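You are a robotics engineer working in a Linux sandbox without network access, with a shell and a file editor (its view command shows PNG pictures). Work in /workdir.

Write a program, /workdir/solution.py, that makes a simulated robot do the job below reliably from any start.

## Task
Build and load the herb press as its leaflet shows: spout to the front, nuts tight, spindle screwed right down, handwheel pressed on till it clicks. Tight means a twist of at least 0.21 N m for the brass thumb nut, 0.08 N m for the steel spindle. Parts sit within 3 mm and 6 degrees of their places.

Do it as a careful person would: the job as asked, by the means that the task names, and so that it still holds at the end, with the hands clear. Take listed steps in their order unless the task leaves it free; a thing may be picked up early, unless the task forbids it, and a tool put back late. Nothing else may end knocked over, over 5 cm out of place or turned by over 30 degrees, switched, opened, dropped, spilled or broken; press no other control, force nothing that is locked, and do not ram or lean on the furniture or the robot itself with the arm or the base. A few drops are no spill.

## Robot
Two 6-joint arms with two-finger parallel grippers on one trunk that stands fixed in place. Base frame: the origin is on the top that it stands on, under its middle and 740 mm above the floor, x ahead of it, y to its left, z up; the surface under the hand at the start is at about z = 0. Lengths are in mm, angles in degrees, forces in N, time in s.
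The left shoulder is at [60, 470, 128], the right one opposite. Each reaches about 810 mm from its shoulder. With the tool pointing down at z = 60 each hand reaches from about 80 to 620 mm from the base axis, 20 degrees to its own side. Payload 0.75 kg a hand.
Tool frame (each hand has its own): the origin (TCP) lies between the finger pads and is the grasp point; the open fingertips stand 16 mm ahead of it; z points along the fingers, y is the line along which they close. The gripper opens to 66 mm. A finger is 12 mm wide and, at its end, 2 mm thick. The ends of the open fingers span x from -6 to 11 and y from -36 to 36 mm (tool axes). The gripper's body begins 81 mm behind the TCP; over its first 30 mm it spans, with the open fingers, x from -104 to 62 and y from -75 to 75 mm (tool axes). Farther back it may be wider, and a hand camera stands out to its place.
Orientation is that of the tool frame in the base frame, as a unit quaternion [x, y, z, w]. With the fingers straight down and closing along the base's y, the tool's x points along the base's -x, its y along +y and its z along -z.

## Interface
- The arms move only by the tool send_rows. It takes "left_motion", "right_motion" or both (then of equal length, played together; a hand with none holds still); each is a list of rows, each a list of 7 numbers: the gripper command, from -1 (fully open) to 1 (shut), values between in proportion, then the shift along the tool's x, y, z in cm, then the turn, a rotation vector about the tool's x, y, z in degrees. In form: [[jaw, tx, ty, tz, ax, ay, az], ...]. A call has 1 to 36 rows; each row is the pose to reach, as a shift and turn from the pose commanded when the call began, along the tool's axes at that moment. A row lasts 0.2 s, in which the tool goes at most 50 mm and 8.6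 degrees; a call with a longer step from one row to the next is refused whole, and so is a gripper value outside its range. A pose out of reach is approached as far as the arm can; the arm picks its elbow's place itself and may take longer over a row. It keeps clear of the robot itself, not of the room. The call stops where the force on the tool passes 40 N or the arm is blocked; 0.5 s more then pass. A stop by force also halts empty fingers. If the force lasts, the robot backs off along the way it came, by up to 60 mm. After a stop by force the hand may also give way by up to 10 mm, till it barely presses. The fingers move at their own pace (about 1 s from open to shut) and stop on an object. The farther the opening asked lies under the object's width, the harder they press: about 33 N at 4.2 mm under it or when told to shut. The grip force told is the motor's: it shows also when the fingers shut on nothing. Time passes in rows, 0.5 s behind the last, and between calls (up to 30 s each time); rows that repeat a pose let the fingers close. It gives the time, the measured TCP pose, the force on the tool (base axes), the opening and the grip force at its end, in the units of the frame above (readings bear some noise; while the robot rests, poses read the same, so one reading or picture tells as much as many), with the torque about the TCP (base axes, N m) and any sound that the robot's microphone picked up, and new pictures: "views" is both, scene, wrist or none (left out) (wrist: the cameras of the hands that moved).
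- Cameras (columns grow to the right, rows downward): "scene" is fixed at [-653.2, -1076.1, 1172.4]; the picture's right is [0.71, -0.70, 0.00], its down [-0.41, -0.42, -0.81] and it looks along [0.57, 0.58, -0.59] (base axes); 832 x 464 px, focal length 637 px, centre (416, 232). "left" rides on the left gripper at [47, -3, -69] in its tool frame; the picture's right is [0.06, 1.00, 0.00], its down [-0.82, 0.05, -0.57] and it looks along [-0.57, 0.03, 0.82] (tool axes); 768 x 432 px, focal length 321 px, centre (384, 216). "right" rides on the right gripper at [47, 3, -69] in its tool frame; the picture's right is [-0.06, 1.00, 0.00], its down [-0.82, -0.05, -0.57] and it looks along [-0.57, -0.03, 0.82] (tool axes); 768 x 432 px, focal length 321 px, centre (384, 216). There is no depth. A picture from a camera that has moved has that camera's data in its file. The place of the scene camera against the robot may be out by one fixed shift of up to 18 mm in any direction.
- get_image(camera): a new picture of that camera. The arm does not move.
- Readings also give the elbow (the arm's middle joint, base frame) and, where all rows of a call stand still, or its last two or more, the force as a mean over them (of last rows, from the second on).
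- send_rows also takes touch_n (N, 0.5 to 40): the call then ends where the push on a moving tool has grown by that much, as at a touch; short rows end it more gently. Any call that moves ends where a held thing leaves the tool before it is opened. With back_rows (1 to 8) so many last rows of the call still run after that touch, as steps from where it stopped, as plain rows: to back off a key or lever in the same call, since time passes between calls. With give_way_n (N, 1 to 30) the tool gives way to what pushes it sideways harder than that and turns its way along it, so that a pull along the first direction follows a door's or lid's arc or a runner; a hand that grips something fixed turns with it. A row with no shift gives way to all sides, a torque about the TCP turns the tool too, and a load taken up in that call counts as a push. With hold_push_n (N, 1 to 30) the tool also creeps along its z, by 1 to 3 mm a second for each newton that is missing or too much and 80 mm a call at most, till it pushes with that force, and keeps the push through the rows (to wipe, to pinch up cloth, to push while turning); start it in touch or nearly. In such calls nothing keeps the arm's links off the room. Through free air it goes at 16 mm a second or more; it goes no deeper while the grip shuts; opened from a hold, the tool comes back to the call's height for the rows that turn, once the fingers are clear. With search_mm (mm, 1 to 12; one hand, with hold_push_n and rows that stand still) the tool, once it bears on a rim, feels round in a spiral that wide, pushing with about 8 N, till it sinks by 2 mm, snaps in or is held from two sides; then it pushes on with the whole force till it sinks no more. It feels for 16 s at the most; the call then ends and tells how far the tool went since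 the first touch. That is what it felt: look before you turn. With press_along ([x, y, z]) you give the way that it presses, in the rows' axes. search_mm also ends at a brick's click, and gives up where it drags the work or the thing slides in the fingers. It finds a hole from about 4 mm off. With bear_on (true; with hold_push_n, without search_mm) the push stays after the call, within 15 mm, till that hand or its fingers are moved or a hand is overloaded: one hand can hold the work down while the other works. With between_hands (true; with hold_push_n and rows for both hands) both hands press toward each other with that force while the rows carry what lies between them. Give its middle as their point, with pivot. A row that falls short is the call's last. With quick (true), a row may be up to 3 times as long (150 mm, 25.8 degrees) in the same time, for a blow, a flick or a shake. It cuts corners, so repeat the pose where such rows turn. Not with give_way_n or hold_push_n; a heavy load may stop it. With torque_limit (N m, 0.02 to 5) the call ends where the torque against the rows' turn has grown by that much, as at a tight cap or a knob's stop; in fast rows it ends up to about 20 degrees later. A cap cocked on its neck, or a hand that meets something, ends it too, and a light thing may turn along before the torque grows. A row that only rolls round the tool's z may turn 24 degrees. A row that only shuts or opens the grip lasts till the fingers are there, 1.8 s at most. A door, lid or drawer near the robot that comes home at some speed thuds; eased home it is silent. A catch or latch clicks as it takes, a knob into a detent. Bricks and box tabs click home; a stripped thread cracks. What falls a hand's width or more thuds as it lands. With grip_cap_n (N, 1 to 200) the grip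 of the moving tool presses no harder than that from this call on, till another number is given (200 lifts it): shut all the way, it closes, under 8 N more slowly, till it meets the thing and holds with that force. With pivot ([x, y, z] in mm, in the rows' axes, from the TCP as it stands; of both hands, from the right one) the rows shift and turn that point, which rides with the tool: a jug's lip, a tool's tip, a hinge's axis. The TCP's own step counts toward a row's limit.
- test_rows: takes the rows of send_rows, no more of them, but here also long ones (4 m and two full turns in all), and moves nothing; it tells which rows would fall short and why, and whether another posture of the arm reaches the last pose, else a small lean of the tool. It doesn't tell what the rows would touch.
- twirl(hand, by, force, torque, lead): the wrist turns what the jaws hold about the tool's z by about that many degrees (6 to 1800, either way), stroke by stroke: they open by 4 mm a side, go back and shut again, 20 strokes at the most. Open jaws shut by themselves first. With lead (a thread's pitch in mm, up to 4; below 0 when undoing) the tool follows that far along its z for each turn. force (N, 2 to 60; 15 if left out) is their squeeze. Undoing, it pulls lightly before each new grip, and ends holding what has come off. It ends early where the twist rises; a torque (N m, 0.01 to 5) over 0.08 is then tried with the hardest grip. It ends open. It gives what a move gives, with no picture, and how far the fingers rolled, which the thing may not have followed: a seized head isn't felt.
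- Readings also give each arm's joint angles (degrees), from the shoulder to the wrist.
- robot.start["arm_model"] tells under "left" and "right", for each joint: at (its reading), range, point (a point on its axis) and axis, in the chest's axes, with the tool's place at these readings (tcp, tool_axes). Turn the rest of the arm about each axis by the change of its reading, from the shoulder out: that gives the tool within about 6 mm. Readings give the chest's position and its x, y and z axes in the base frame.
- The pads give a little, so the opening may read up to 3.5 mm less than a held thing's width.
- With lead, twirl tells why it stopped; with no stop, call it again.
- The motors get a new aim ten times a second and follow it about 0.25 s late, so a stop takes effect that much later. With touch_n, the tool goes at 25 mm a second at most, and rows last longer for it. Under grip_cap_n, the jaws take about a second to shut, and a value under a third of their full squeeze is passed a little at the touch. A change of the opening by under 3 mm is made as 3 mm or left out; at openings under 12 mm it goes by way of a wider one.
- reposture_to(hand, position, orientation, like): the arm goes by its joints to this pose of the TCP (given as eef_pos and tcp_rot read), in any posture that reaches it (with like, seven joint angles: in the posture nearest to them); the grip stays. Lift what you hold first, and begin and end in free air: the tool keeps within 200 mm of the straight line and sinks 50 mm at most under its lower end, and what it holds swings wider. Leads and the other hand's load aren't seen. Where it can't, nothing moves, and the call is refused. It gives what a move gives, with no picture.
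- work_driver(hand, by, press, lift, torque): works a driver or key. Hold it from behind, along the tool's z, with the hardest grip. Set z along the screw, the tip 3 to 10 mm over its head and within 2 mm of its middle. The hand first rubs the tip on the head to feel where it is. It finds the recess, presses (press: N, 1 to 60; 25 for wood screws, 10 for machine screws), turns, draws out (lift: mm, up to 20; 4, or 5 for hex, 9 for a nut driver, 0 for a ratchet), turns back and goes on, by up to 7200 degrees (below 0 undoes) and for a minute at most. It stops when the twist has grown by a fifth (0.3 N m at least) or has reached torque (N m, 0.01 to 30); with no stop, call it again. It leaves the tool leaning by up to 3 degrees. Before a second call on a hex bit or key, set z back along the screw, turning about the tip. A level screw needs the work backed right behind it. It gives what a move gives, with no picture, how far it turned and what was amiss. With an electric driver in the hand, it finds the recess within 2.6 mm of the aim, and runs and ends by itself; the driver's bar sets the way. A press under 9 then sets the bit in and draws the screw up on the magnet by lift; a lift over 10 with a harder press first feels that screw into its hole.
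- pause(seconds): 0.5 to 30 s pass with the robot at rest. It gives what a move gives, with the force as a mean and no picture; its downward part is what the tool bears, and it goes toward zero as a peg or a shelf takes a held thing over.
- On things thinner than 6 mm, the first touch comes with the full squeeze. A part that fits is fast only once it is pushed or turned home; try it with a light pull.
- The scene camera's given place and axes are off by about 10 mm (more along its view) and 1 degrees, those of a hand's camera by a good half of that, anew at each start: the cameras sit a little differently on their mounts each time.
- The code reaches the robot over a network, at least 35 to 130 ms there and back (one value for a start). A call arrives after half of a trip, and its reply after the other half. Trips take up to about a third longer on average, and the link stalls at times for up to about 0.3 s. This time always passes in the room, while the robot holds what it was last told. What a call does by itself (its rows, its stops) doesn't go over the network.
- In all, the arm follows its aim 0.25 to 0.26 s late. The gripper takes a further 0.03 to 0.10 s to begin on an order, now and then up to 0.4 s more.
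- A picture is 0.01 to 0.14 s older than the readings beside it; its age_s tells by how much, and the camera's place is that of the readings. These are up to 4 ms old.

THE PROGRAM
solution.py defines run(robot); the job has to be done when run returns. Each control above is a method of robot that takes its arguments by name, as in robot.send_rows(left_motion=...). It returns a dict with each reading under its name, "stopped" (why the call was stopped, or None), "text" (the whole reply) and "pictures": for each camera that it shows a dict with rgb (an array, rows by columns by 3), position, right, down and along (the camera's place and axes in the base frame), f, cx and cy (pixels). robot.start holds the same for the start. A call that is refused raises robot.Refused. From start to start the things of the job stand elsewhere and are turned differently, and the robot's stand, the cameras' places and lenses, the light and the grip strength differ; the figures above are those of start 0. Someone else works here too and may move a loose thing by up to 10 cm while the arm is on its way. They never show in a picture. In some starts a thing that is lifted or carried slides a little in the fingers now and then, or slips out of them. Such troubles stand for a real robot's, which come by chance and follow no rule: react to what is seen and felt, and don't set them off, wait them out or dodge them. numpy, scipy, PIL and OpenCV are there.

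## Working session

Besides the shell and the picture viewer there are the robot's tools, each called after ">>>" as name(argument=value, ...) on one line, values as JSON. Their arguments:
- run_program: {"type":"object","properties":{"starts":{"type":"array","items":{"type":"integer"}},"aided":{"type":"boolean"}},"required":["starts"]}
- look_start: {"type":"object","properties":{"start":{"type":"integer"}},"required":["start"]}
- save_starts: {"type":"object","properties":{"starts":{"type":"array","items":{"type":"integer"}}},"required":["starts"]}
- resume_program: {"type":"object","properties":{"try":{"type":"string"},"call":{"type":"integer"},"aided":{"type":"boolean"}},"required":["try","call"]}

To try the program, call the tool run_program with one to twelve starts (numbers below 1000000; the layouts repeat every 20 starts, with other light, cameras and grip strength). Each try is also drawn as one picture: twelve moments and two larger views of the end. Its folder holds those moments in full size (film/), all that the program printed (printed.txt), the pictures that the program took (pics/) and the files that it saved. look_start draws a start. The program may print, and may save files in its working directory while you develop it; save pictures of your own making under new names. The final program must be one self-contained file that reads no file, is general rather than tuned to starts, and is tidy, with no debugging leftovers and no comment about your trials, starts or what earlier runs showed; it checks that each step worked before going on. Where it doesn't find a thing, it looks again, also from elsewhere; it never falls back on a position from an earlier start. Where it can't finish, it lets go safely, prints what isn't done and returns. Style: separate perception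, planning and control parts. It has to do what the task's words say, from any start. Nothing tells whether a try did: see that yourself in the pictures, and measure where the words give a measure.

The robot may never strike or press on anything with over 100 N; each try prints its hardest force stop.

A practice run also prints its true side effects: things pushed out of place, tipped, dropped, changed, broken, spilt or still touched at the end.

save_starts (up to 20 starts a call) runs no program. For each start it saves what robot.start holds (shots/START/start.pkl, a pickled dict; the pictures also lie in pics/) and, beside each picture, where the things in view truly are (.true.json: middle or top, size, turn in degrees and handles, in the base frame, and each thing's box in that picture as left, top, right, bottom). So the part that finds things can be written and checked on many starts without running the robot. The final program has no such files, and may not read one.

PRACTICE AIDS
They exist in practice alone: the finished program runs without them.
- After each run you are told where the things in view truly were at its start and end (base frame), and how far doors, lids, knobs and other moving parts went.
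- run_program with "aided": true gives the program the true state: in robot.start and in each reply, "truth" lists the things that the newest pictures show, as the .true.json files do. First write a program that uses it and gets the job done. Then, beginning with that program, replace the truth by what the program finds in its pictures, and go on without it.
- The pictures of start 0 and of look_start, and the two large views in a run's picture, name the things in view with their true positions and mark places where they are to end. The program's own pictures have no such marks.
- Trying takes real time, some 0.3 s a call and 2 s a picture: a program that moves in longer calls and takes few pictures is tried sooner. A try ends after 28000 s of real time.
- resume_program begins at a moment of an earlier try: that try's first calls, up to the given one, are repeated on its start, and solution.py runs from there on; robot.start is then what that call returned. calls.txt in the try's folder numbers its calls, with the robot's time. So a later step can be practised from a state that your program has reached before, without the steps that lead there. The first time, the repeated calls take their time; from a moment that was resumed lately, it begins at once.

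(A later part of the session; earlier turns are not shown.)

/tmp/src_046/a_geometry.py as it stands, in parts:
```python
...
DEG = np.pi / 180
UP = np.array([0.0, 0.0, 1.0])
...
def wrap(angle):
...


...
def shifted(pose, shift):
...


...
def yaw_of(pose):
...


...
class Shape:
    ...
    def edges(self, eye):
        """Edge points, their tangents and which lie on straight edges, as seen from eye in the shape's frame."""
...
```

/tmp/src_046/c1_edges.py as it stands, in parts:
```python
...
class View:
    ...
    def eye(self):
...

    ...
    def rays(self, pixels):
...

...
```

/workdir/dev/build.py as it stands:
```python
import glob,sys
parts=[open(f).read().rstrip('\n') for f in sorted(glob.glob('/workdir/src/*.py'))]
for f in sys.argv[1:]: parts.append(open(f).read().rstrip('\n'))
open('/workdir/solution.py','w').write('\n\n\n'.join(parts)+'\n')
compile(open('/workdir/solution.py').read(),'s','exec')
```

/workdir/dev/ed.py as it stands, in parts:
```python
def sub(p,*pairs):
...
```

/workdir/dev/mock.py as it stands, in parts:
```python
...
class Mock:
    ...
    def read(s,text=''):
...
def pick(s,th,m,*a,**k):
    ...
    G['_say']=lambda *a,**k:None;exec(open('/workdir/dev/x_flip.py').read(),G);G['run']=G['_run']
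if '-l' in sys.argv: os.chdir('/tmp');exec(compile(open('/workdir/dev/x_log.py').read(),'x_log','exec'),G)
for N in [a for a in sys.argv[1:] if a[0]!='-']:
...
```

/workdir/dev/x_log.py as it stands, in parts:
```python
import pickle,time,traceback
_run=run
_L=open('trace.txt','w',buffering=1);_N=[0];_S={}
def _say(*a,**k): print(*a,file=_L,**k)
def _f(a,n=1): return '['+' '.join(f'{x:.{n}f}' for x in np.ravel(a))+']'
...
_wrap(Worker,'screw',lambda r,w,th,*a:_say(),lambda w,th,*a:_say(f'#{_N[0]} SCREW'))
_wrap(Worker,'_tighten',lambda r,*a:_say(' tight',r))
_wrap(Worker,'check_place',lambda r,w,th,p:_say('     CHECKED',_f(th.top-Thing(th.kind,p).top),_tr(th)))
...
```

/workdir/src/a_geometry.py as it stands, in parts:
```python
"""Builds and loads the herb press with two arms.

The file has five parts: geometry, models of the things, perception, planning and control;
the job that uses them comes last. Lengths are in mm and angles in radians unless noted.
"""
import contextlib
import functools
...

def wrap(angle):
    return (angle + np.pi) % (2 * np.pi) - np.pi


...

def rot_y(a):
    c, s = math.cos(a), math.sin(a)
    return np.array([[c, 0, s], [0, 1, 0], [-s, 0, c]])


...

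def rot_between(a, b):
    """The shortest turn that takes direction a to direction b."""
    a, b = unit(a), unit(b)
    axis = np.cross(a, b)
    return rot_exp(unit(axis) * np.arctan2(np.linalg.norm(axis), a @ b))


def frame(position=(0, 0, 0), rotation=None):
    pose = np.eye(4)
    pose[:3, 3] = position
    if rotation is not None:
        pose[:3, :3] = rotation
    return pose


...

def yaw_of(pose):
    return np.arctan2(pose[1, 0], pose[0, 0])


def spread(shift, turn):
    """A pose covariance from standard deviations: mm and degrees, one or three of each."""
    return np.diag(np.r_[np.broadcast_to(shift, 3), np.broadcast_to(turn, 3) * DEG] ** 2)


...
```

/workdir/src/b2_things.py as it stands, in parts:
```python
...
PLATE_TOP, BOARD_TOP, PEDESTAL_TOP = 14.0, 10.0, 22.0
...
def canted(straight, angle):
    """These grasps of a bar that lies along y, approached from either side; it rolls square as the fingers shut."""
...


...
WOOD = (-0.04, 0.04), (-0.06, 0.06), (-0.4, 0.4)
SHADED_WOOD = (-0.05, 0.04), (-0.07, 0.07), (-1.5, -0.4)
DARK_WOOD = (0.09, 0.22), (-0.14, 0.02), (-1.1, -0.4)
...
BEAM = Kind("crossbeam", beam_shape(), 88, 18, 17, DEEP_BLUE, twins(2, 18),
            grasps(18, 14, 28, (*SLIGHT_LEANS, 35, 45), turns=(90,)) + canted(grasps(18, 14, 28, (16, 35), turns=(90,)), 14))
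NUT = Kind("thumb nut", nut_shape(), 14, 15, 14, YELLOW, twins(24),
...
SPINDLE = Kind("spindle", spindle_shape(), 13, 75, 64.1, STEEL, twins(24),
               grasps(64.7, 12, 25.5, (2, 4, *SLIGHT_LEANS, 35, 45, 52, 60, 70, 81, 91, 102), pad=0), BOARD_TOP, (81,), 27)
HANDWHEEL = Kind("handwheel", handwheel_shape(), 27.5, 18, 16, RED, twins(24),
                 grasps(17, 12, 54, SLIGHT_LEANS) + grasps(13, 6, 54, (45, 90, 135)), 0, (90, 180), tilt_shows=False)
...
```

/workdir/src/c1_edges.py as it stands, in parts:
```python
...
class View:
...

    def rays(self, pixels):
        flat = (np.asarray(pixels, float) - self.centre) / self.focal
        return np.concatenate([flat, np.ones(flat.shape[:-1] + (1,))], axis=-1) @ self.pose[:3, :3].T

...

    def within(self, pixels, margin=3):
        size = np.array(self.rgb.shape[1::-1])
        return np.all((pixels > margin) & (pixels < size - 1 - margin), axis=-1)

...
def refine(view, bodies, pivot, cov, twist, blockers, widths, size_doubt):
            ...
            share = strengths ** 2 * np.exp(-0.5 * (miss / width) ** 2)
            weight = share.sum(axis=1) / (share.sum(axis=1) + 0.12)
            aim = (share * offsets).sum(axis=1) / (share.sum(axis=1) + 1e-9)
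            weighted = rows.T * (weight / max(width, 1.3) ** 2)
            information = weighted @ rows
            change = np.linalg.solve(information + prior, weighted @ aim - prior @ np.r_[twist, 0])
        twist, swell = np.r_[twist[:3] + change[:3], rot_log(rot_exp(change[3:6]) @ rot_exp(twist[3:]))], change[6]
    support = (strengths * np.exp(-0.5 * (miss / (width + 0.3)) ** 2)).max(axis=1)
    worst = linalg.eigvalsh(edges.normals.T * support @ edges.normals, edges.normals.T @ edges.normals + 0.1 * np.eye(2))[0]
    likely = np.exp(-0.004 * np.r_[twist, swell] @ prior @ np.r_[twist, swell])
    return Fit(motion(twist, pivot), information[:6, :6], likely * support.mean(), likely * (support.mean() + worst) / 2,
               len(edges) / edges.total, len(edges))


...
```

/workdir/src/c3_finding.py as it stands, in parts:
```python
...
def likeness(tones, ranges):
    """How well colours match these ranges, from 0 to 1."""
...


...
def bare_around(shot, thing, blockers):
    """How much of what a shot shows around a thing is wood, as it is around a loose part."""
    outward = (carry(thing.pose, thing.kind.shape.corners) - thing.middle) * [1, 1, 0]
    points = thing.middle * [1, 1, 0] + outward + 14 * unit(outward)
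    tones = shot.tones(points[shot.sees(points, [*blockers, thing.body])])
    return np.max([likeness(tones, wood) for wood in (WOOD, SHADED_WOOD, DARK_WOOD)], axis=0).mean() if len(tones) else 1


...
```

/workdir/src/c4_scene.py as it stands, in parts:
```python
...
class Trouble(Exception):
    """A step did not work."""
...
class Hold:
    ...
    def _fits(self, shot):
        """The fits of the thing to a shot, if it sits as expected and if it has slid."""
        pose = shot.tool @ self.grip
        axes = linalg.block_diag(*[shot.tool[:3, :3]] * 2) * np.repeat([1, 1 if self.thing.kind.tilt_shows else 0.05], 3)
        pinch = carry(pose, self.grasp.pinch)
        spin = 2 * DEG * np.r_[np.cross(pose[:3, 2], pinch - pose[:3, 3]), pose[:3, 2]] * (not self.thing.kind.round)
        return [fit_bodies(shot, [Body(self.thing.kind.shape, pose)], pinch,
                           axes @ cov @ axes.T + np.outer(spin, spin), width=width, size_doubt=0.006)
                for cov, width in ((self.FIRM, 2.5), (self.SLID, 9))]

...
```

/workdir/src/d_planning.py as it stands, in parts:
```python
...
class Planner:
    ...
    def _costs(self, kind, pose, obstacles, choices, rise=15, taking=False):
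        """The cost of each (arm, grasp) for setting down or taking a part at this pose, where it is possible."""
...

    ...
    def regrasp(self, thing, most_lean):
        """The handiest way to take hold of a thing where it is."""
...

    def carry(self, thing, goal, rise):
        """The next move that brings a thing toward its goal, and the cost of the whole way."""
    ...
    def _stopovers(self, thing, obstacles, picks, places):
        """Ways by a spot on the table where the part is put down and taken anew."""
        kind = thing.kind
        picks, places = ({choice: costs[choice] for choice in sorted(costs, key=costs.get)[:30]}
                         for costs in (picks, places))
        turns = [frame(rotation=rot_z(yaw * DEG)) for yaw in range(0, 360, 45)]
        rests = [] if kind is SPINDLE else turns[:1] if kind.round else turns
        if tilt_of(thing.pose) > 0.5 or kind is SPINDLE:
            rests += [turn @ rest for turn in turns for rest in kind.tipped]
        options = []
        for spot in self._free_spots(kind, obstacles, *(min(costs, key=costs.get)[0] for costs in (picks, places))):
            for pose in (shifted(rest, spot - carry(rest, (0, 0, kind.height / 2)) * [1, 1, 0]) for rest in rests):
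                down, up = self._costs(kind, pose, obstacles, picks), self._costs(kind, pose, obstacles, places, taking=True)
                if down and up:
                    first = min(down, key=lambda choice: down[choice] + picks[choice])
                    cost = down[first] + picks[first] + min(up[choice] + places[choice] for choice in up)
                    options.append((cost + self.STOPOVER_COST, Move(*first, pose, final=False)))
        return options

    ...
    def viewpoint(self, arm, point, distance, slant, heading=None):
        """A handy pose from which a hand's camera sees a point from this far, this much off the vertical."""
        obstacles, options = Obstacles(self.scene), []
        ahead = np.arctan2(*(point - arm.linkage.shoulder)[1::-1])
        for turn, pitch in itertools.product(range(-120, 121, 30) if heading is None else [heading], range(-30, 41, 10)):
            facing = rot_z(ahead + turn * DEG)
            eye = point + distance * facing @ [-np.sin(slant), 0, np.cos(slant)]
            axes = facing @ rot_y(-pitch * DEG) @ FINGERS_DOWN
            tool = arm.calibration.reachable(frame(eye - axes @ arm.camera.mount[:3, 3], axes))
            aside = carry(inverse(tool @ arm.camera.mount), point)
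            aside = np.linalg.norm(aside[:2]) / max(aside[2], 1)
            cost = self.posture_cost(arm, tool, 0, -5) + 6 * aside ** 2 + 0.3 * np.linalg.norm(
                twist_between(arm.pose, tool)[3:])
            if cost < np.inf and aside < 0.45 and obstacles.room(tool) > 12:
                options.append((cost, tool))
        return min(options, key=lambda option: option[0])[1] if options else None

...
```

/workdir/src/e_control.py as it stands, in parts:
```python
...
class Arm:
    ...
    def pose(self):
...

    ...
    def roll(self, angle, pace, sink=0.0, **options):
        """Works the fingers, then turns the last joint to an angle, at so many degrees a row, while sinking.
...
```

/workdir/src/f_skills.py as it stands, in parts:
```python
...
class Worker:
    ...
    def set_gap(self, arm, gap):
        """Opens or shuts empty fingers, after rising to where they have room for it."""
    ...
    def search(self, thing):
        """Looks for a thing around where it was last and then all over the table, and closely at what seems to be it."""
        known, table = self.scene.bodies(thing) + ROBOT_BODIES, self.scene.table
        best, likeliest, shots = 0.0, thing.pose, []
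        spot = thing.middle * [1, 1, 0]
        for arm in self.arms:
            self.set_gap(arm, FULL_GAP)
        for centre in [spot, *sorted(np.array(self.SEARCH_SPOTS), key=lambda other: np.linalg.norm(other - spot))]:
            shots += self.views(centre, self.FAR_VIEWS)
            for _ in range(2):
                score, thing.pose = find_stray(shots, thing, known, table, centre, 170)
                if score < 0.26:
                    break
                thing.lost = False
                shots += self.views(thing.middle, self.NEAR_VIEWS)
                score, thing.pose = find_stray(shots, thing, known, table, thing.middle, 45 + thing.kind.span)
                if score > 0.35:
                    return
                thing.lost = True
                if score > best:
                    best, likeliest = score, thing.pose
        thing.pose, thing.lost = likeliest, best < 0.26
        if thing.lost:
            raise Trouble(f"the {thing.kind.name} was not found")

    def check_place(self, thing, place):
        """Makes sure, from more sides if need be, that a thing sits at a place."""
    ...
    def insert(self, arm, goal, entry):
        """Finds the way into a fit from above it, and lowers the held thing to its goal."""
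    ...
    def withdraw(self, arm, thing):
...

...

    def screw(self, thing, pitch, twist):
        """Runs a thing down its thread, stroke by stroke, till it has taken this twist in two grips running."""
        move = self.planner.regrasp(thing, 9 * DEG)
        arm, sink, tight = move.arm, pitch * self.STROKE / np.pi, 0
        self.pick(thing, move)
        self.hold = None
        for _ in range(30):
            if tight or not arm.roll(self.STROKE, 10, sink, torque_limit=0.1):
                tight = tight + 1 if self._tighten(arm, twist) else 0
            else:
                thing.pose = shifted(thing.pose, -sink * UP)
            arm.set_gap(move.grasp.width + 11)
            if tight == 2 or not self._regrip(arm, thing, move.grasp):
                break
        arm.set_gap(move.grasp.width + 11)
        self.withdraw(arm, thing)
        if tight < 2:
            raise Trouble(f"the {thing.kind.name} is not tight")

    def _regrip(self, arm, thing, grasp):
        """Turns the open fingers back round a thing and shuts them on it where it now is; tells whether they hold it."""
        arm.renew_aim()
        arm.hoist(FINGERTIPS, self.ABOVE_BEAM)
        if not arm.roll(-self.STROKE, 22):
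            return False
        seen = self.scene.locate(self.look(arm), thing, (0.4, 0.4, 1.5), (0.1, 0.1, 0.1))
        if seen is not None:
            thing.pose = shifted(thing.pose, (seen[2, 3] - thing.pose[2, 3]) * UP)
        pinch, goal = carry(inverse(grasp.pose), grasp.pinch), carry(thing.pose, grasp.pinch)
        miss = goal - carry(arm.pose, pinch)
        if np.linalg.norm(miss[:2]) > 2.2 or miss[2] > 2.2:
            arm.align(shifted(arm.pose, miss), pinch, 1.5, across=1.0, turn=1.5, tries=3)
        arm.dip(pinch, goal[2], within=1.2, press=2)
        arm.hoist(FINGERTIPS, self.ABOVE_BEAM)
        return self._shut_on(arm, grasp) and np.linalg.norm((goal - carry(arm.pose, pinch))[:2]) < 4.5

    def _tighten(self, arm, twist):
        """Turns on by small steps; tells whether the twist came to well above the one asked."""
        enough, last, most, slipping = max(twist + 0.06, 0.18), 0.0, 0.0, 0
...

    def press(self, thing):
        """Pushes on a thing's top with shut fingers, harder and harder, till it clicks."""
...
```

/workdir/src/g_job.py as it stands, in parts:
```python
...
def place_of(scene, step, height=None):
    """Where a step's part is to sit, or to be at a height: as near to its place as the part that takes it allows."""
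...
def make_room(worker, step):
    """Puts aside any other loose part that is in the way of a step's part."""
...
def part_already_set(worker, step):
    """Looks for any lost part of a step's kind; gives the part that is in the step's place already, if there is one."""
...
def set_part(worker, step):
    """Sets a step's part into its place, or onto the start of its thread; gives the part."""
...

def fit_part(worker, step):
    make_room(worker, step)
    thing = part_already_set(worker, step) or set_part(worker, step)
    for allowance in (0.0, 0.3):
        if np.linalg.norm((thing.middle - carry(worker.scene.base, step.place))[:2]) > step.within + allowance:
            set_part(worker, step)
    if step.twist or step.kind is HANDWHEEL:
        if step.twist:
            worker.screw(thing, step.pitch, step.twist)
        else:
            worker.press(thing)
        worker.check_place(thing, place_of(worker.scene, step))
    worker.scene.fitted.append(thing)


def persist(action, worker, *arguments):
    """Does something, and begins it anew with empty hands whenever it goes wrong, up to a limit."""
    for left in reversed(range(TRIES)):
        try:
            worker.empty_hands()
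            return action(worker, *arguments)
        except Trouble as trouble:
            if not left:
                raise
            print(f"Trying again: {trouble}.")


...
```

```bash
cd /workdir; python3 dev/build.py; cat > dev/lint.py <<'E'
import ast,re,collections
s=open('/workdir/solution.py').read();T=ast.parse(s)
use=collections.Counter()
for n in ast.walk(T):
    if isinstance(n,ast.Name) and isinstance(n.ctx,ast.Load): use[n.id]+=1
    if isinstance(n,ast.Attribute) and isinstance(n.ctx,ast.Load): use[n.attr]+=1
    if isinstance(n,ast.keyword): use['kw:'+str(n.arg)]+=1
for n in ast.walk(T):
    names=[]
    if isinstance(n,(ast.FunctionDef,ast.ClassDef)): names=[n.name]
    if isinstance(n,ast.Name) and isinstance(n.ctx,ast.Store): names=[n.id]
    if isinstance(n,ast.Attribute) and isinstance(n.ctx,ast.Store): names=[n.attr]
    if isinstance(n,ast.alias): names=[n.asname or n.name]
    for a in names:
        if not use[a] and not a.startswith('__') and a!='_': print('unused',a,getattr(n,'lineno',''))
    if isinstance(n,ast.FunctionDef):
        loads={m.id for m in ast.walk(n) if isinstance(m,ast.Name) and isinstance(m.ctx,ast.Load)}
        for a in [x.arg for x in n.args.args]+[m.id for m in ast.walk(n) if isinstance(m,ast.Name) and isinstance(m.ctx,ast.Store)]:
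            if a not in loads and a not in('self','_'): print('local',n.name,a)
for i,l in enumerate(s.split('\n')):
    if len(l)>120: print('long',i+1,len(l),l.strip()[:60])
    if '#' in l and '====' not in l: print('comment',i+1,l)
print(len(s.split('\n')))
E
python3 dev/lint.py; python3 -m pyflakes solution.py 2>&1 | head
```

```text
unused wrap 32
unused rot_x 36
unused rot_between 59
unused yaw_of 111
unused on_level 713
local __init__ cells
local __init__ cells
comment 20 # Geometry
comment 307 # Models: the robot
comment 354 # The gripper behind its fingers, in the tool frame: rail, camera, the housing opposite it, and wrist.
comment 358 # The robot's fixed parts: the post between the arms, and the foot of each arm.
comment 417 # Models: the press and its parts (each with its origin at the middle of its underside)
comment 584 # Ranges of redness, blueness and brightness, as logarithms against the table's wood.
long 614 125 grasps(18, 14, 28, (*SLIGHT_LEANS, 35, 45), turns=(90,)) + c
long 619 123 grasps(64.7, 12, 25.5, (2, 4, *SLIGHT_LEANS, 35, 45, 52, 60,
comment 686 # Perception: fitting shapes to the edges in a picture
long 891 124 worst = linalg.eigvalsh(edges.normals.T * support @ edges.no
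long 893 121 return Fit(motion(twist, pivot), information[:6, :6], likely
comment 910 # Perception: where a hand truly is
comment 1077 # Perception: finding the press, the parts and the bare table
long 1220 121 return np.max([likeness(tones, wood) for wood in (WOOD, SHAD
comment 1373 # Perception: keeping track of the scene
long 1469 121 axes = linalg.block_diag(*[shot.tool[:3, :3]] * 2) * np.repe
comment 1520 # Planning: which hand takes a part, how, and along which way
long 1684 125 down, up = self._costs(kind, pose, obstacles, picks), self._
long 1726 121 for turn, pitch in itertools.product(range(-120, 121, 30) if
comment 1776 # Control: moving a soft arm with friction in its joints
comment 1798     # ---- readings
comment 1832     # ---- the motors' aim
comment 1909     # ---- moves
comment 2028 # Control: picking, inserting, screwing and pressing
comment 2050     # ---- getting about
comment 2085     # ---- finding things
long 2125 121 """Looks for a thing around where it was last and then all o
comment 2172     # ---- picking
comment 2231     # ---- placing
comment 2347     # ---- screwing and pressing
long 2369 121 """Turns the open fingers back round a thing and shuts them 
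comment 2418 # The job
2523
python3.13: No module named pyflakes
```

```bash
cd /workdir; cat > /tmp/e1.py <<'E'
import sys; sys.path.insert(0,'dev')
from ed import sub
sub('a_',('def wrap(','def rot_y'),'',('def rot_between','def frame'),'',('def yaw_of','def spread'),'',
 ('"""Builds','import contextlib'),'''"""Builds and loads the herb press with two arms.

The file has five parts: geometry, models of the robot and the things, perception, planning and control;
the job that uses them comes last. Lengths are in mm and angles in radians unless noted.
"""
''')
sub('c1_',('    def rays(self','    def within'),'',
'''    worst = linalg.eigvalsh(edges.normals.T * support @ edges.normals, edges.normals.T @ edges.normals + 0.1 * np.eye(2))[0]
''','''    normals, mean = edges.normals, support.mean()
    worst = linalg.eigvalsh(normals.T * support @ normals, normals.T @ normals + 0.1 * np.eye(2))[0]
''','likely * support.mean(), likely * (support.mean() + worst) / 2,','likely * mean, likely * (mean + worst) / 2,')
sub('b2_','''turns=(90,)) + canted(''','''turns=(90,))
            + canted(''','''81, 91, 102), pad=0), BOARD_TOP, (81,), 27)''','''81, 91, 102), pad=0),
               BOARD_TOP, (81,), 27)''')
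sub('c3_','''    return np.max([likeness(tones, wood) for wood in (WOOD, SHADED_WOOD, DARK_WOOD)], axis=0).mean() if len(tones) else 1
''','''    wooden = np.max([likeness(tones, wood) for wood in (WOOD, SHADED_WOOD, DARK_WOOD)], axis=0)
    return wooden.mean() if len(tones) else 1.0
''')
sub('c4_','''        axes = linalg.block_diag(*[shot.tool[:3, :3]] * 2) * np.repeat([1, 1 if self.thing.kind.tilt_shows else 0.05], 3)
''','''        axes = linalg.block_diag(shot.tool[:3, :3], shot.tool[:3, :3] * (1 if self.thing.kind.tilt_shows else 0.05))
''')
sub('d_','''                down, up = self._costs(kind, pose, obstacles, picks), self._costs(kind, pose, obstacles, places, taking=True)
''','''                down = self._costs(kind, pose, obstacles, picks)
                up = self._costs(kind, pose, obstacles, places, taking=True)
''','''        for turn, pitch in itertools.product(range(-120, 121, 30) if heading is None else [heading], range(-30, 41, 10)):
''','''        headings = range(-120, 121, 30) if heading is None else [heading]
        for turn, pitch in itertools.product(headings, range(-30, 41, 10)):
''')
sub('f_','"""Looks for a thing around where it was last and then all over the table, and closely at what seems to be it."""',
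'"""Looks for a thing around where it was last, then all over the table, and closely at what seems to be it."""',
'"""Turns the open fingers back round a thing and shuts them on it where it now is; tells whether they hold it."""',
'"""Turns the open fingers back round a thing and shuts them on it anew; tells whether they hold it."""',
('    def screw(self','    def _regrip'),'''    def screw(self, thing, pitch, twist):
        """Runs a thing down its thread, stroke by stroke, till it has taken well over this twist in two grips running.

        Gives the most twist that it took.
        """
        move = self.planner.regrasp(thing, 9 * DEG)
        arm, sink, enough = move.arm, pitch * self.STROKE / np.pi, max(twist + 0.06, 0.18)
        self.pick(thing, move)
        self.hold, taken = None, []
        for _ in range(30):
            if taken or not arm.roll(self.STROKE, 10, sink, torque_limit=0.1):
                most = self._tighten(arm, enough, twist + 0.11)
                taken = [*taken, most] if most > enough else []
            else:
                thing.pose = shifted(thing.pose, -sink * UP)
            arm.set_gap(move.grasp.width + 11)
            if len(taken) == 2 or not self._regrip(arm, thing, move.grasp):
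                break
        arm.set_gap(move.grasp.width + 11)
        self.withdraw(arm, thing)
        if len(taken) < 2:
            raise Trouble(f"the {thing.kind.name} is not tight")
        return max(taken)

''',('    def _tighten','    def press'),'''    def _tighten(self, arm, enough, plenty):
        """Turns on by small steps till the twist is plenty, or enough and the fingers slip; gives the most twist."""
        last, most, slipping = 0.0, 0.0, 0
        for count in range(14):
            if most > plenty or slipping > 2 or (count > 6 and most < 0.11) or arm.q[5] > self.STROKE + 6 * DEG:
                break
            arm.roll(arm.q[5] + 3.5 * DEG, 4)
            last, mean = arm.twist, (last + arm.twist) / 2
            slipping = slipping + 1 if most > max(mean, enough) else 0
            most = max(most, mean)
        return most

''')
sub('g_',('def fit_part','def persist'),'''def fit_part(worker, step):
    """Does one step of the leaflet."""
    make_room(worker, step)
    thing = part_already_set(worker, step) or set_part(worker, step)
    for allowance in (0.0, 0.3):
        if np.linalg.norm((thing.middle - carry(worker.scene.base, step.place))[:2]) > step.within + allowance:
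            set_part(worker, step)
    if step.twist:
        twist = worker.screw(thing, step.pitch, step.twist)
        worker.check_place(thing, place_of(worker.scene, step))
        print(f"The {thing.kind.name} is tightened to {twist:.2f} N m.")
    elif step.kind is HANDWHEEL:
        worker.press(thing)
        worker.check_place(thing, place_of(worker.scene, step))
        print(f"The {thing.kind.name} has clicked home.")
    worker.scene.fitted.append(thing)


''','''        except Trouble as trouble:
            if not left:
                raise
''','''        except (Trouble, np.linalg.LinAlgError) as trouble:
            if not left:
                raise Trouble(trouble) from None
''')
sub('/workdir/dev/x_log.py',"_run=run\n","_run=run\ndef yaw_of(pose): return np.arctan2(pose[1, 0], pose[0, 0])\n","_say(' tight',r))","_say(' tight',r>a[2]))")
E
python3 /tmp/e1.py; grep -n "\.rays\|on_level" src/*.py; python3 dev/build.py; python3 dev/lint.py | grep -v ^comment;  export OMP_NUM_THREADS=1; timeout 500 python3 dev/mock.py r048_start16; timeout 500 python3 dev/mock.py -l 3; cat src/g_job.py
```

```text
local __init__ cells
local __init__ cells
2508
The thumb nut is tightened to 0.50 N m.
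The thumb nut is tightened to 0.50 N m.
The spindle is tightened to 0.25 N m.
The handwheel has clicked home.
The press is built and loaded.
r048_start16 bag:l0@185,295 pan:r10 siev:l0 cyli:l8 bag:l0 divi:l0 bag:r35 ram:r16 pill:l0 pill:l25 cros:l16 nut:l0 nut:l0 nut:l8 nut:r0 spin:l0 spin:l0 hand:l0 (119, 'siev:l0') calls 538 cpu 9
The thumb nut is tightened to 0.50 N m.
The thumb nut is tightened to 0.50 N m.
The spindle is tightened to 0.25 N m.
The handwheel has clicked home.
The press is built and loaded.
3 pan:l20 siev:l0 cyli:r-16 bag:r16 divi:l0 bag:r16 ram:r16 pill:l0 pill:l25 cros:r25 nut:l-3 nut:l0 nut:l-16 nut:r0 spin:l-91@163,325 spin:l45 spin:l0 hand:l8 (119, 'siev:l0') calls 545 cpu 11
# ======================================================================================
# The job
# ======================================================================================

TRIES = 12


def place_of(scene, step, height=None):
    """Where a step's part is to sit, or to be at a height: as near to its place as the part that takes it allows."""
    pose = scene.base @ frame((*step.place[:2], height or step.place[2]))
    if step.on is not None:
        under = scene.in_press(step.on)
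        off = ((under.top if under.kind in (CYLINDER, SPINDLE) else under.pose[:3, 3]) - pose[:3, 3]) * [1, 1, 0]
        pose = shifted(pose, off * max(1 - step.play / (np.linalg.norm(off) + 1e-9), 0))
    return pose


def make_room(worker, step):
    """Puts aside any other loose part that is in the way of a step's part."""
    for thing in worker.scene.under(Body(step.kind.shape, place_of(worker.scene, step))):
        if thing.kind is not step.kind:
            move = worker.planner.aside(thing)
            worker.pick(thing, move)
            worker.lift(move.arm)
            worker.put_down(move.arm, move.goal)


def take_part(worker, things, goal, rise):
    """Takes up the handiest of these things so that it can reach a goal, by a stopover if need be."""
    for _ in range(4):
        plans = [(*worker.planner.carry(thing, goal, rise), thing) for thing in things]
        _, move, thing = min(plans, key=lambda plan: plan[0])
        worker.pick(thing, move)
        worker.lift(move.arm)
        if move.final:
            return move.arm, thing
        worker.put_down(move.arm, move.goal)
        things = [thing]
    raise Trouble(f"the {things[0].kind.name} can't be taken so that it reaches its place")


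def part_already_set(worker, step):
    """Looks for any lost part of a step's kind; gives the part that is in the step's place already, if there is one."""
    for thing in worker.scene.loose(step.kind):
        highest = step.release if step.twist else step.place[2]
        place = place_of(worker.scene, step, np.clip(thing.pose[2, 3], step.place[2], highest))
        if np.linalg.norm((thing.middle - place[:3, 3])[:2]) < 40:
            with contextlib.suppress(Trouble):
                worker.check_place(thing, place)
                return thing
        if thing.lost:
            worker.search(thing)
    return None


def set_part(worker, step):
    """Sets a step's part into its place, or onto the start of its thread; gives the part."""
    goal = place_of(worker.scene, step, step.release)
    arm, thing = take_part(worker, worker.scene.loose(step.kind), goal, step.entry + 6 - goal[2, 3])
    worker.insert(arm, worker.bring(arm, goal, step.entry), step.entry)
    worker.let_go(arm)
    worker.check_place(thing, goal if step.twist else place_of(worker.scene, step))
    return thing


def fit_part(worker, step):
    """Does one step of the leaflet."""
    make_room(worker, step)
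    thing = part_already_set(worker, step) or set_part(worker, step)
    for allowance in (0.0, 0.3):
        if np.linalg.norm((thing.middle - carry(worker.scene.base, step.place))[:2]) > step.within + allowance:
            set_part(worker, step)
    if step.twist:
        twist = worker.screw(thing, step.pitch, step.twist)
        worker.check_place(thing, place_of(worker.scene, step))
        print(f"The {thing.kind.name} is tightened to {twist:.2f} N m.")
    elif step.kind is HANDWHEEL:
        worker.press(thing)
        worker.check_place(thing, place_of(worker.scene, step))
        print(f"The {thing.kind.name} has clicked home.")
    worker.scene.fitted.append(thing)


def persist(action, worker, *arguments):
    """Does something, and begins it anew with empty hands whenever it goes wrong, up to a limit."""
    for left in reversed(range(TRIES)):
        try:
            worker.empty_hands()
            return action(worker, *arguments)
        except (Trouble, np.linalg.LinAlgError) as trouble:
            if not left:
                raise Trouble(trouble) from None
            print(f"Trying again: {trouble}.")


def run(robot):
    worker, steps = Worker(robot), list(LEAFLET)
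    try:
        persist(Worker.survey, worker)
        while steps:
            persist(fit_part, worker, steps[0])
            del steps[0]
        print("The press is built and loaded.")
    except Trouble as trouble:
        print(f"Stopped: {trouble}. Not done: {', '.join(step.kind.name for step in steps)}.")
    try:
        worker.stand_clear()
    except Trouble as trouble:
        print(f"The hands could not be taken to the sides: {trouble}.")
```

```bash
cd /workdir; python3 dev/build.py; rm -rf /tmp/src_v1; cp -r src /tmp/src_v1; cp solution.py /tmp/solution_v1.py; md5sum solution.py
```

```text
136518457f0046ee7fca48543913e3f4  solution.py
```

>>> run_program(starts=[1013,2009])

```text
start 1013: the program ran to its end; ended at 1134 s after 724 calls; force stops 0; side effects: none; picture: runs/050_start1013/film.png
truly, at the start (base frame, mm): drip pan middle [449.0, -179.0, 10.0], turned -88.0 degrees; brass sieve middle [347.0, 448.0, 27.0], turned -106.0 degrees; perforated cylinder middle [477.0, 230.0, 30.0], turned 124.0 degrees; herb bag middle [246.0, -76.0, 10.0], turned -77.0 degrees; white divider middle [326.0, 371.0, 25.0], turned -106.0 degrees; herb bag middle [477.0, -55.0, 10.0], turned 124.0 degrees; steel ram middle [593.0, -144.0, 15.0], turned 105.0 degrees; black pillar middle [479.0, 411.0, 59.0], turned -106.0 degrees; black pillar middle [464.0, 356.0, 59.0], turned -106.0 degrees; blue crossbeam middle [298.0, -6.0, 9.0], turned 0.0 degrees; brass thumb nut middle [418.0, 435.0, 18.0], turned -106.0 degrees; brass thumb nut middle [424.0, 382.0, 18.0], turned 161.0 degrees; steel spindle middle [384.0, 274.0, 11.0], turned 43.0 degrees; red handwheel middle [154.0, 293.0, 9.0], turned -33.0 degrees; green sprayer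 middle [280.0, -305.0, 46.0], turned -59.0 degrees; green sprayer middle [230.0, -305.0, 46.0], turned 34.0 degrees
truly, at the end (base frame, mm): drip pan middle [339.0, 150.0, 24.0], turned -90.0 degrees; brass sieve middle [350.0, 151.0, 23.0], turned 119.0 degrees; perforated cylinder middle [350.0, 150.0, 53.0], turned 95.0 degrees; white divider middle [350.0, 151.0, 46.0], turned -143.0 degrees; steel ram middle [351.0, 150.0, 83.0], turned 165.0 degrees; black pillar middle [350.0, 79.0, 63.0], turned -152.0 degrees; black pillar middle [350.0, 222.0, 63.0], turned -136.0 degrees; blue crossbeam middle [350.0, 150.0, 121.0], turned -90.0 degrees; brass thumb nut middle [350.0, 222.0, 137.0], turned -163.0 degrees; brass thumb nut middle [350.0, 78.0, 137.0], turned 94.0 degrees; red handwheel middle [350.0, 150.0, 173.0], turned -17.0 degrees; green sprayer middle [280.0, -405.0, 46.0], turned 3.0 degrees; green sprayer middle [230.0, -405.0, 46.0], turned 96.0 degrees; green sprayer middle [280.0, -355.0, 46.0], turned -28.0 degrees; green sprayer middle [230.0, -355.0, 46.0], turned 65.0 degrees; green sprayer middle [280.0, -305.0, 46.0], turned -59.0 degrees
The thumb nut is tightened to 0.36 N m.
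The thumb nut is tightened to 0.36 N m.
The spindle is tightened to 0.21 N m.
Trying again: the handwheel slipped from the fingers.
The handwheel has clicked home.
The press is built and loaded.

start 2009: the program ran to its end; ended at 1206 s after 756 calls; force stops 0; side effects: none; picture: runs/050_start2009/film.png
truly, at the start (base frame, mm): drip pan middle [251.0, -168.0, 10.0], turned 88.0 degrees; brass sieve middle [298.0, 287.0, 27.0], turned -77.0 degrees; perforated cylinder middle [464.0, -146.0, 30.0], turned -18.0 degrees; herb bag middle [476.0, 39.0, 10.0], turned 80.0 degrees; white divider middle [315.0, 209.0, 25.0], turned -77.0 degrees; herb bag middle [410.0, -263.0, 10.0], turned -80.0 degrees; steel ram middle [380.0, -179.0, 15.0], turned -128.0 degrees; black pillar middle [431.0, 317.0, 59.0], turned -77.0 degrees; black pillar middle [444.0, 262.0, 59.0], turned -77.0 degrees; blue crossbeam middle [116.0, 2.0, 9.0], turned 112.0 degrees; brass thumb nut middle [361.0, 324.0, 18.0], turned -68.0 degrees; brass thumb nut middle [377.0, 261.0, 18.0], turned -77.0 degrees; steel spindle middle [397.0, 210.0, 47.0], turned -77.0 degrees; red handwheel middle [100.0, 161.0, 9.0], turned -36.0 degrees; wooden parts board middle [368.0, 257.0, 20.0], turned -77.0 degrees; green sprayer middle [280.0, -405.0, 46.0], turned -59.0 degrees
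truly, at the end (base frame, mm): drip pan middle [339.0, 50.0, 24.0], turned -90.0 degrees; brass sieve middle [350.0, 50.0, 23.0], turned -77.0 degrees; perforated cylinder middle [349.0, 50.0, 53.0], turned -139.0 degrees; steel ram middle [348.0, 50.0, 83.0], turned -128.0 degrees; black pillar middle [349.0, -21.0, 63.0], turned -107.0 degrees; black pillar middle [350.0, 123.0, 63.0], turned -93.0 degrees; blue crossbeam middle [349.0, 50.0, 121.0], turned 90.0 degrees; brass thumb nut middle [350.0, 122.0, 137.0], turned -117.0 degrees; brass thumb nut middle [350.0, -22.0, 137.0], turned -126.0 degrees; steel spindle middle [349.0, 50.0, 137.0], turned -62.0 degrees; red handwheel middle [349.0, 50.0, 173.0], turned -21.0 degrees; green sprayer middle [280.0, -455.0, 46.0], turned -28.0 degrees; green sprayer middle [230.0, -455.0, 46.0], turned 65.0 degrees; green sprayer middle [280.0, -405.0, 46.0], turned -59.0 degrees; green sprayer middle [280.0, -505.0, 46.0], turned 3.0 degrees; green sprayer middle [230.0, -405.0, 46.0], turned 34.0 degrees
The thumb nut is tightened to 0.33 N m.
The thumb nut is tightened to 0.37 N m.
The spindle is tightened to 0.29 N m.
The handwheel has clicked home.
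The press is built and loaded.
```

View /workdir/runs/050_start1013/film.png

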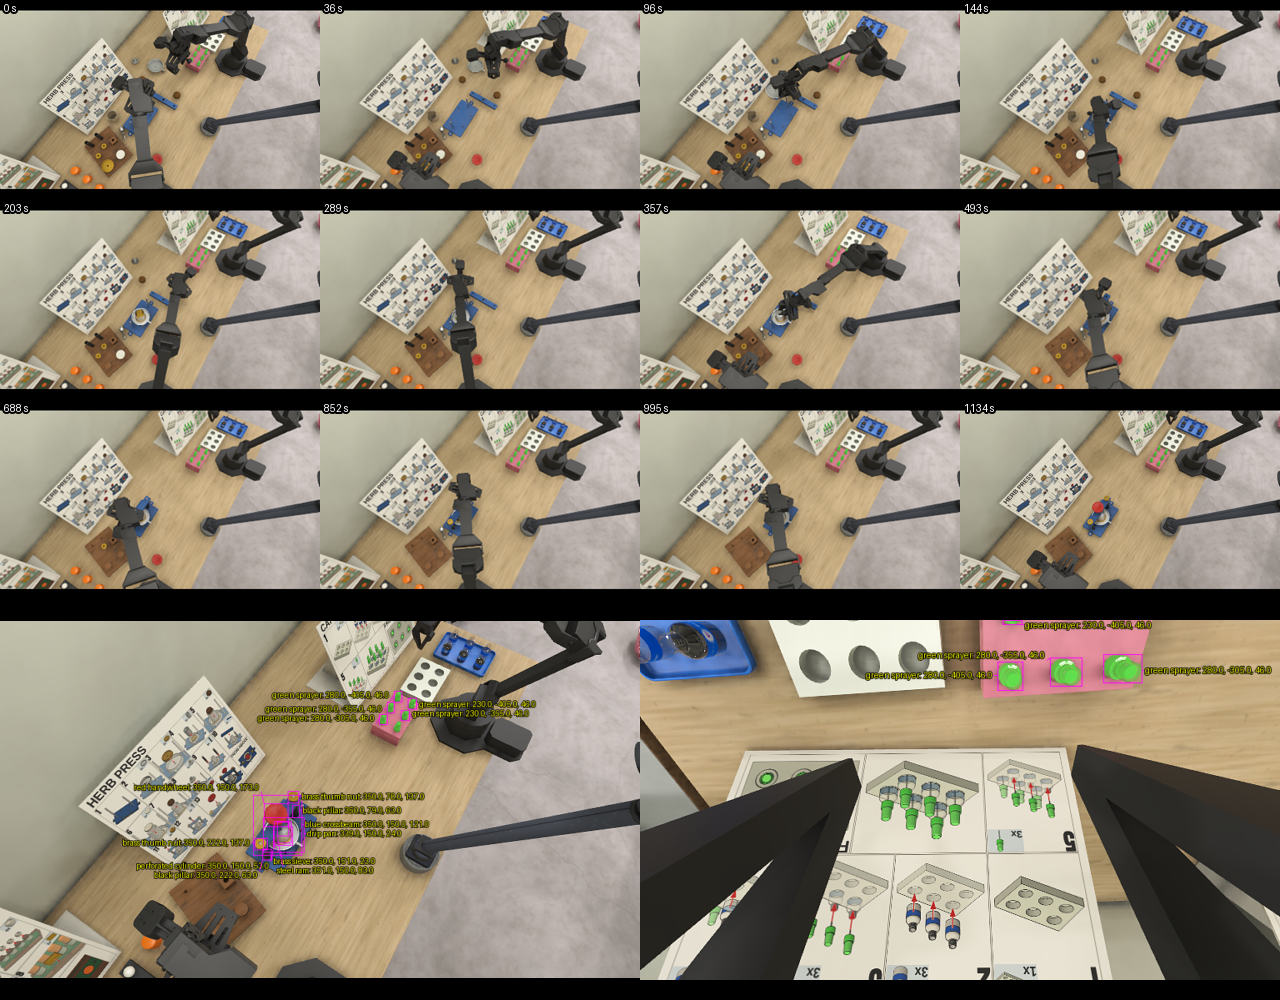

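```bash
cd /workdir; ls runs/050_start1013 runs/050_start1013/film; ls runs/050_start1013/pics | tail -5; tail -5 runs/050_start1013/calls.txt | cut -c1-300; du -sh runs; df -h . | tail -1
```

```text
runs/050_start1013:
calls.txt
film
film.png
pics
printed.txt
solution.py

runs/050_start1013/film:
00_0s.png
01_36s.png
02_96s.png
03_144s.png
04_203s.png
05_289s.png
06_357s.png
07_493s.png
08_688s.png
09_852s.png
10_995s.png
11_1134s.png
762_left.png
764_left.json
764_left.png
778_left.json
778_left.png
720 1128.9 s send_rows
721 1129.6 s send_rows
722 1131.0 s send_rows
723 1131.0 s get_image
724 1133.9 s send_rows
5.4G	runs
/dev/vda        252G  7.0G   75G   9% /
```

>>> run_program(starts=[3004,4016])

```text
start 3004: the program ran to its end; ended at 2938 s after 1798 calls; force stops 0; side effects: none; picture: runs/051_start3004/film.png
truly, at the start (base frame, mm): drip pan middle [245.0, -270.0, 10.0], turned -75.0 degrees; brass sieve middle [350.0, 254.0, 27.0], turned -91.0 degrees; perforated cylinder middle [475.0, -244.0, 30.0], turned 81.0 degrees; herb bag middle [473.0, -23.0, 10.0], turned -35.0 degrees; white divider middle [349.0, 174.0, 25.0], turned -91.0 degrees; herb bag middle [437.0, -384.0, 10.0], turned 149.0 degrees; steel ram middle [460.0, -170.0, 15.0], turned 88.0 degrees; black pillar middle [487.0, 252.0, 59.0], turned -91.0 degrees; black pillar middle [486.0, 195.0, 59.0], turned -91.0 degrees; blue crossbeam middle [156.0, -43.0, 9.0], turned -166.0 degrees; brass thumb nut middle [422.0, 260.0, 18.0], turned -91.0 degrees; brass thumb nut middle [421.0, 210.0, 18.0], turned -91.0 degrees; steel spindle middle [425.0, 103.0, 11.0], turned -86.0 degrees; red handwheel middle [230.0, 174.0, 9.0], turned -65.0 degrees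; wooden parts board middle [411.0, 208.0, 20.0], turned -91.0 degrees; orange cap middle [320.0, 350.0, 20.0], turned -90.0 degrees
truly, at the end (base frame, mm): drip pan middle [339.0, -50.0, 24.0], turned -90.0 degrees; brass sieve middle [350.0, -50.0, 23.0], turned -106.0 degrees; perforated cylinder middle [350.0, -49.0, 53.0], turned 97.0 degrees; steel ram middle [351.0, -48.0, 83.0], turned -122.0 degrees; black pillar middle [349.0, 22.0, 63.0], turned -121.0 degrees; black pillar middle [350.0, -121.0, 63.0], turned -91.0 degrees; blue crossbeam middle [349.0, -49.0, 121.0], turned 90.0 degrees; brass thumb nut middle [350.0, 22.0, 137.0], turned -139.0 degrees; brass thumb nut middle [350.0, -122.0, 137.0], turned 160.0 degrees; red handwheel middle [349.0, -49.0, 173.0], turned -77.0 degrees; green sprayer middle [280.0, -505.0, 46.0], turned -59.0 degrees; green sprayer middle [230.0, -505.0, 46.0], turned 34.0 degrees; green sprayer middle [280.0, -555.0, 46.0], turned -28.0 degrees; green sprayer middle [230.0, -555.0, 46.0], turned 65.0 degrees; white roller ball middle [245.0, 430.0, 19.0], turned 90.0 degrees; green sprayer middle [280.0, -605.0, 46.0], turned 3.0 degrees
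The thumb nut is tightened to 0.36 N m.
The thumb nut is tightened to 0.37 N m.
The spindle is tightened to 0.26 N m.
Trying again: the handwheel does not go into its place.
Trying again: the handwheel does not go into its place.
Trying again: the handwheel does not go into its place.
The handwheel has clicked home.
The press is built and loaded.

start 4016: the program ran to its end; ended at 1227 s after 773 calls; force stops 0; side effects: none; picture: runs/051_start4016/film.png
truly, at the start (base frame, mm): drip pan middle [222.0, -222.0, 10.0], turned -67.0 degrees; brass sieve middle [304.0, 313.0, 27.0], turned -81.0 degrees; perforated cylinder middle [456.0, 22.0, 30.0], turned 101.0 degrees; herb bag middle [268.0, 51.0, 10.0], turned -131.0 degrees; white divider middle [317.0, 234.0, 25.0], turned -81.0 degrees; herb bag middle [647.0, -114.0, 10.0], turned -155.0 degrees; steel ram middle [393.0, -154.0, 15.0], turned 75.0 degrees; black pillar middle [439.0, 335.0, 59.0], turned -81.0 degrees; black pillar middle [448.0, 279.0, 59.0], turned -81.0 degrees; blue crossbeam middle [180.0, 43.0, 9.0], turned -104.0 degrees; brass thumb nut middle [373.0, 332.0, 18.0], turned -81.0 degrees; brass thumb nut middle [382.0, 282.0, 18.0], turned -81.0 degrees; steel spindle middle [398.0, 230.0, 47.0], turned -81.0 degrees; red handwheel middle [167.0, 185.0, 9.0], turned 80.0 degrees; green sprayer middle [280.0, -405.0, 46.0], turned -59.0 degrees; green sprayer middle [230.0, -405.0, 46.0], turned 34.0 degrees
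truly, at the end (base frame, mm): drip pan middle [339.0, 50.0, 24.0], turned -89.0 degrees; brass sieve middle [350.0, 51.0, 23.0], turned 10.0 degrees; perforated cylinder middle [350.0, 52.0, 53.0], turned -2.0 degrees; steel ram middle [350.0, 52.0, 83.0], turned 75.0 degrees; black pillar middle [350.0, -22.0, 63.0], turned -125.0 degrees; black pillar middle [350.0, 123.0, 63.0], turned -111.0 degrees; blue crossbeam middle [349.0, 51.0, 121.0], turned -90.0 degrees; brass thumb nut middle [350.0, 122.0, 137.0], turned -130.0 degrees; brass thumb nut middle [350.0, -22.0, 137.0], turned -132.0 degrees; red handwheel middle [349.0, 51.0, 173.0], turned 96.0 degrees; green sprayer middle [280.0, -455.0, 46.0], turned -28.0 degrees; green sprayer middle [230.0, -455.0, 46.0], turned 65.0 degrees; green sprayer middle [280.0, -405.0, 46.0], turned -59.0 degrees; green sprayer middle [280.0, -505.0, 46.0], turned 3.0 degrees; green sprayer middle [230.0, -405.0, 46.0], turned 34.0 degrees; green sprayer middle [230.0, -505.0, 46.0], turned 96.0 degrees
Trying again: the drip pan slipped from the fingers.
Trying again: the cylinder is not where it was.
The thumb nut is tightened to 0.36 N m.
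The thumb nut is tightened to 0.35 N m.
The spindle is tightened to 0.22 N m.
The handwheel has clicked home.
The press is built and loaded.
```

```bash
cd /workdir; R=runs/051_start3004; grep get_image $R/calls.txt | awk '{printf "%s(%s) ",$1,$2}' | fold -w 200 | tail -22; ls $R/pics | grep png | wc -l; ls $R/pics | grep png | sort -n | tr '\n' ' ' | cut -c1-3000
```

```text
5(6.5) 7(8.0) 9(9.5) 11(11.0) 13(12.9) 15(14.8) 17(16.3) 19(18.2) 21(22.8) 24(29.5) 26(31.0) 28(32.5) 30(34.2) 32(36.0) 34(38.0) 36(39.6) 38(41.5) 40(46.0) 43(78.0) 45(80.3) 47(88.0) 49(91.9) 51(111.4
) 53(115.8) 55(129.0) 57(131.4) 59(143.4) 61(145.7) 63(159.8) 65(162.2) 67(171.3) 69(174.9) 73(194.0) 75(195.8) 81(201.7) 84(210.1) 86(212.4) 101(235.3) 104(241.6) 106(243.4) 112(249.7) 115(256.8) 117
(259.1) 124(269.4) 129(280.7) 131(282.3) 136(288.0) 138(291.6) 140(294.1) 150(308.7) 153(314.5) 155(316.0) 162(323.1) 164(327.5) 166(330.0) 175(340.2) 179(348.3) 181(349.9) 186(355.4) 189(361.1) 191(3
63.5) 201(378.4) 205(388.6) 207(390.4) 214(397.8) 216(401.2) 218(403.7) 229(418.9) 232(422.6) 234(424.2) 240(430.4) 244(440.8) 246(443.2) 256(455.8) 261(466.6) 263(468.3) 271(477.8) 273(482.1) 275(484
.5) 299(522.2) 302(526.3) 304(527.9) 312(535.9) 314(540.6) 317(544.9) 335(575.5) 338(581.4) 342(591.1) 344(592.7) 350(599.1) 353(606.8) 355(609.2) 367(626.8) 371(634.6) 375(638.9) 386(655.1) 388(659.1
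) 390(661.5) 399(672.7) 402(675.1) 404(676.9) 415(696.1) 423(714.0) 430(731.1) 436(745.7) 443(762.3) 456(782.7) 461(796.3) 476(813.6) 490(829.6) 498(839.0) 502(847.0) 504(848.6) 513(860.2) 516(867.2) 
525(884.2) 527(886.0) 537(897.6) 540(903.9) 542(906.3) 553(922.7) 556(925.4) 558(927.2) 567(942.8) 572(956.4) 577(970.2) 582(983.9) 587(997.7) 592(1011.6) 597(1025.7) 607(1038.3) 619(1050.8) 624(1063.
6) 628(1068.2) 639(1083.5) 643(1095.6) 653(1112.5) 655(1114.1) 666(1128.4) 669(1136.3) 671(1138.5) 681(1151.7) 684(1159.2) 686(1160.8) 696(1178.9) 704(1196.4) 712(1214.0) 717(1227.7) 722(1241.5) 727(1
255.2) 732(1268.9) 742(1280.6) 749(1288.5) 754(1301.3) 756(1303.1) 762(1309.6) 765(1315.7) 769(1320.8) 794(1359.5) 809(1382.0) 818(1398.4) 841(1435.5) 856(1457.5) 866(1474.9) 888(1511.0) 906(1536.0) 9
15(1552.6) 937(1589.5) 952(1611.8) 962(1629.2) 984(1665.2) 998(1686.1) 1000(1691.0) 1002(1693.6) 1019(1717.2) 1021(1718.8) 1030(1731.4) 1033(1737.5) 1046(1757.2) 1069(1794.8) 1085(1817.8) 1095(1835.2)
 1118(1872.4) 1133(1894.5) 1142(1911.2) 1164(1947.5) 1179(1969.9) 1188(1986.6) 1210(2022.8) 1226(2046.5) 1235(2063.2) 1259(2101.6) 1273(2122.7) 1275(2127.7) 1277(2130.3) 1297(2157.5) 1301(2163.1) 1309
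(2174.0) 1312(2180.2) 1326(2200.6) 1348(2236.8) 1363(2259.6) 1372(2276.0) 1396(2314.1) 1411(2336.4) 1420(2353.0) 1442(2389.5) 1457(2412.0) 1466(2428.6) 1492(2468.6) 1507(2491.0) 1519(2510.0) 1541(2546
.4) 1555(2567.2) 1557(2572.2) 1559(2574.8) 1580(2604.3) 1582(2606.3) 1590(2615.6) 1593(2621.9) 1609(2644.0) 1635(2683.8) 1654(2709.4) 1663(2726.0) 1688(2765.4) 1703(2788.1) 1712(2804.9) 1735(2842.2) 1
750(2864.8) 1759(2881.5) 1774(2904.6) 1778(2913.9) 1782(2918.3) 1797(2934.3) 237
000_left.png 000_right.png 000_scene.png 006_left.png 008_left.png 010_left.png 012_left.png 015_left.png 017_left.png 019_left.png 022_left.png 024_left.png 028_right.png 030_right.png 033_right.png 035_right.png 037_right.png 040_right.png 042_right.png 044_right.png 047_right.png 051_left.png 053_left.png 056_left.png 058_left.png 061_left.png 063_left.png 066_left.png 068_left.png 071_left.png 073_left.png 076_left.png 078_left.png 081_left.png 083_left.png 088_right.png 090_right.png 097_right.png 101_right.png 103_right.png 120_right.png 123_left.png 125_left.png 132_left.png 135_left.png 138_left.png 145_left.png 151_right.png 153_right.png 158_right.png 161_right.png 163_right.png 174_right.png 177_right.png 179_right.png 186_right.png 189_right.png 191_right.png 200_right.png 205_left.png 207_left.png 212_left.png 215_left.png 217_left.png 228_left.png 233_right.png 235_right.png 242_right.png 244_right.png 246_right.png 258_right.png 261_right.png 263_right.png 269_right.png 274_right.png 276_right.png 286_right.png 292_left.png 294_left.png 302_left.png 304_left.png 306_left.png 332_left.png 335_left.png 337_left.png 345_left.png 348_left.png 351_left.png 370_left.png 373_left.png 377_right.png 379_right.png 385_right.png 389_right.png 391_right.png 403_right.png 407_left.png 412_left.png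 423_left.png 425_left.png 427_left.png 437_left.png 440_left.png 442_left.png 453_left.png 462_left.png 469_left.png 475_left.png 483_left.png 496_left.png 502_left.png 517_left.png 531_left.png 540_left.png 544_left.png 546_left.png 555_left.png 558_left.png 568_right.png 570_right.png 580_right.png 583_right.png 585_right.png 596_right.png 599_right.png 602_right.png 611_right.png 616_right.png 621_right.png 627_right.png 632_right.png 637_right.png 642_right.png 653_right.png 665_right.png 670_left.png 674_left.png 685_left.png 690_left.png 700_left.png 702_left.png 713_left.png 716_left.png 718_left.png 729_left.png 732_right.png 734_right.png 744_right.png 752_right.png 761_right.png 766_right.png 771_right.png 776_right.png 781_right.png 792_right.png 799_right.png 804_left.png 806_left.png 812_left.png 815_left.png 819_left.png 845_left.png 860_left.png 869_left.png 893_left.png 908_left.png 918_left.png 941_left.png 959_left.png 968_left.png 991_left.png 1006_left.png 1016_left.png 1039_left.png 1053_left.png 1055_left.png 1057_left.png 1074_left.png 1076_left.png 1085_left.png 1089_left.png 1102_left.png 1125_left.png 1141_left.png 1152_left.png 1175_left.png 1190_left.png 1199_left.png 1222_left.png 1237_left.png 1246_left.png 1268_left.png 1285_left.png 1294_left.png 1318_left.png 1332_left.png 1334_left.png 1336_left.png 1357_left.png 1361_left.png 1369_left.png 1372_left.png 1386_left.png 1408_left.png 1424_left.png 1433_left.png 1457_left.png 1472_left.png 1481_left.png 1504_left.png 1519_left.png 1528_left.png 1554_left.png 1569_left.png 1582_left.png 1604_left.png 1618_left.png 1620_left.png 1622_left.png 1643_left.png 1645_left.png 16
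```

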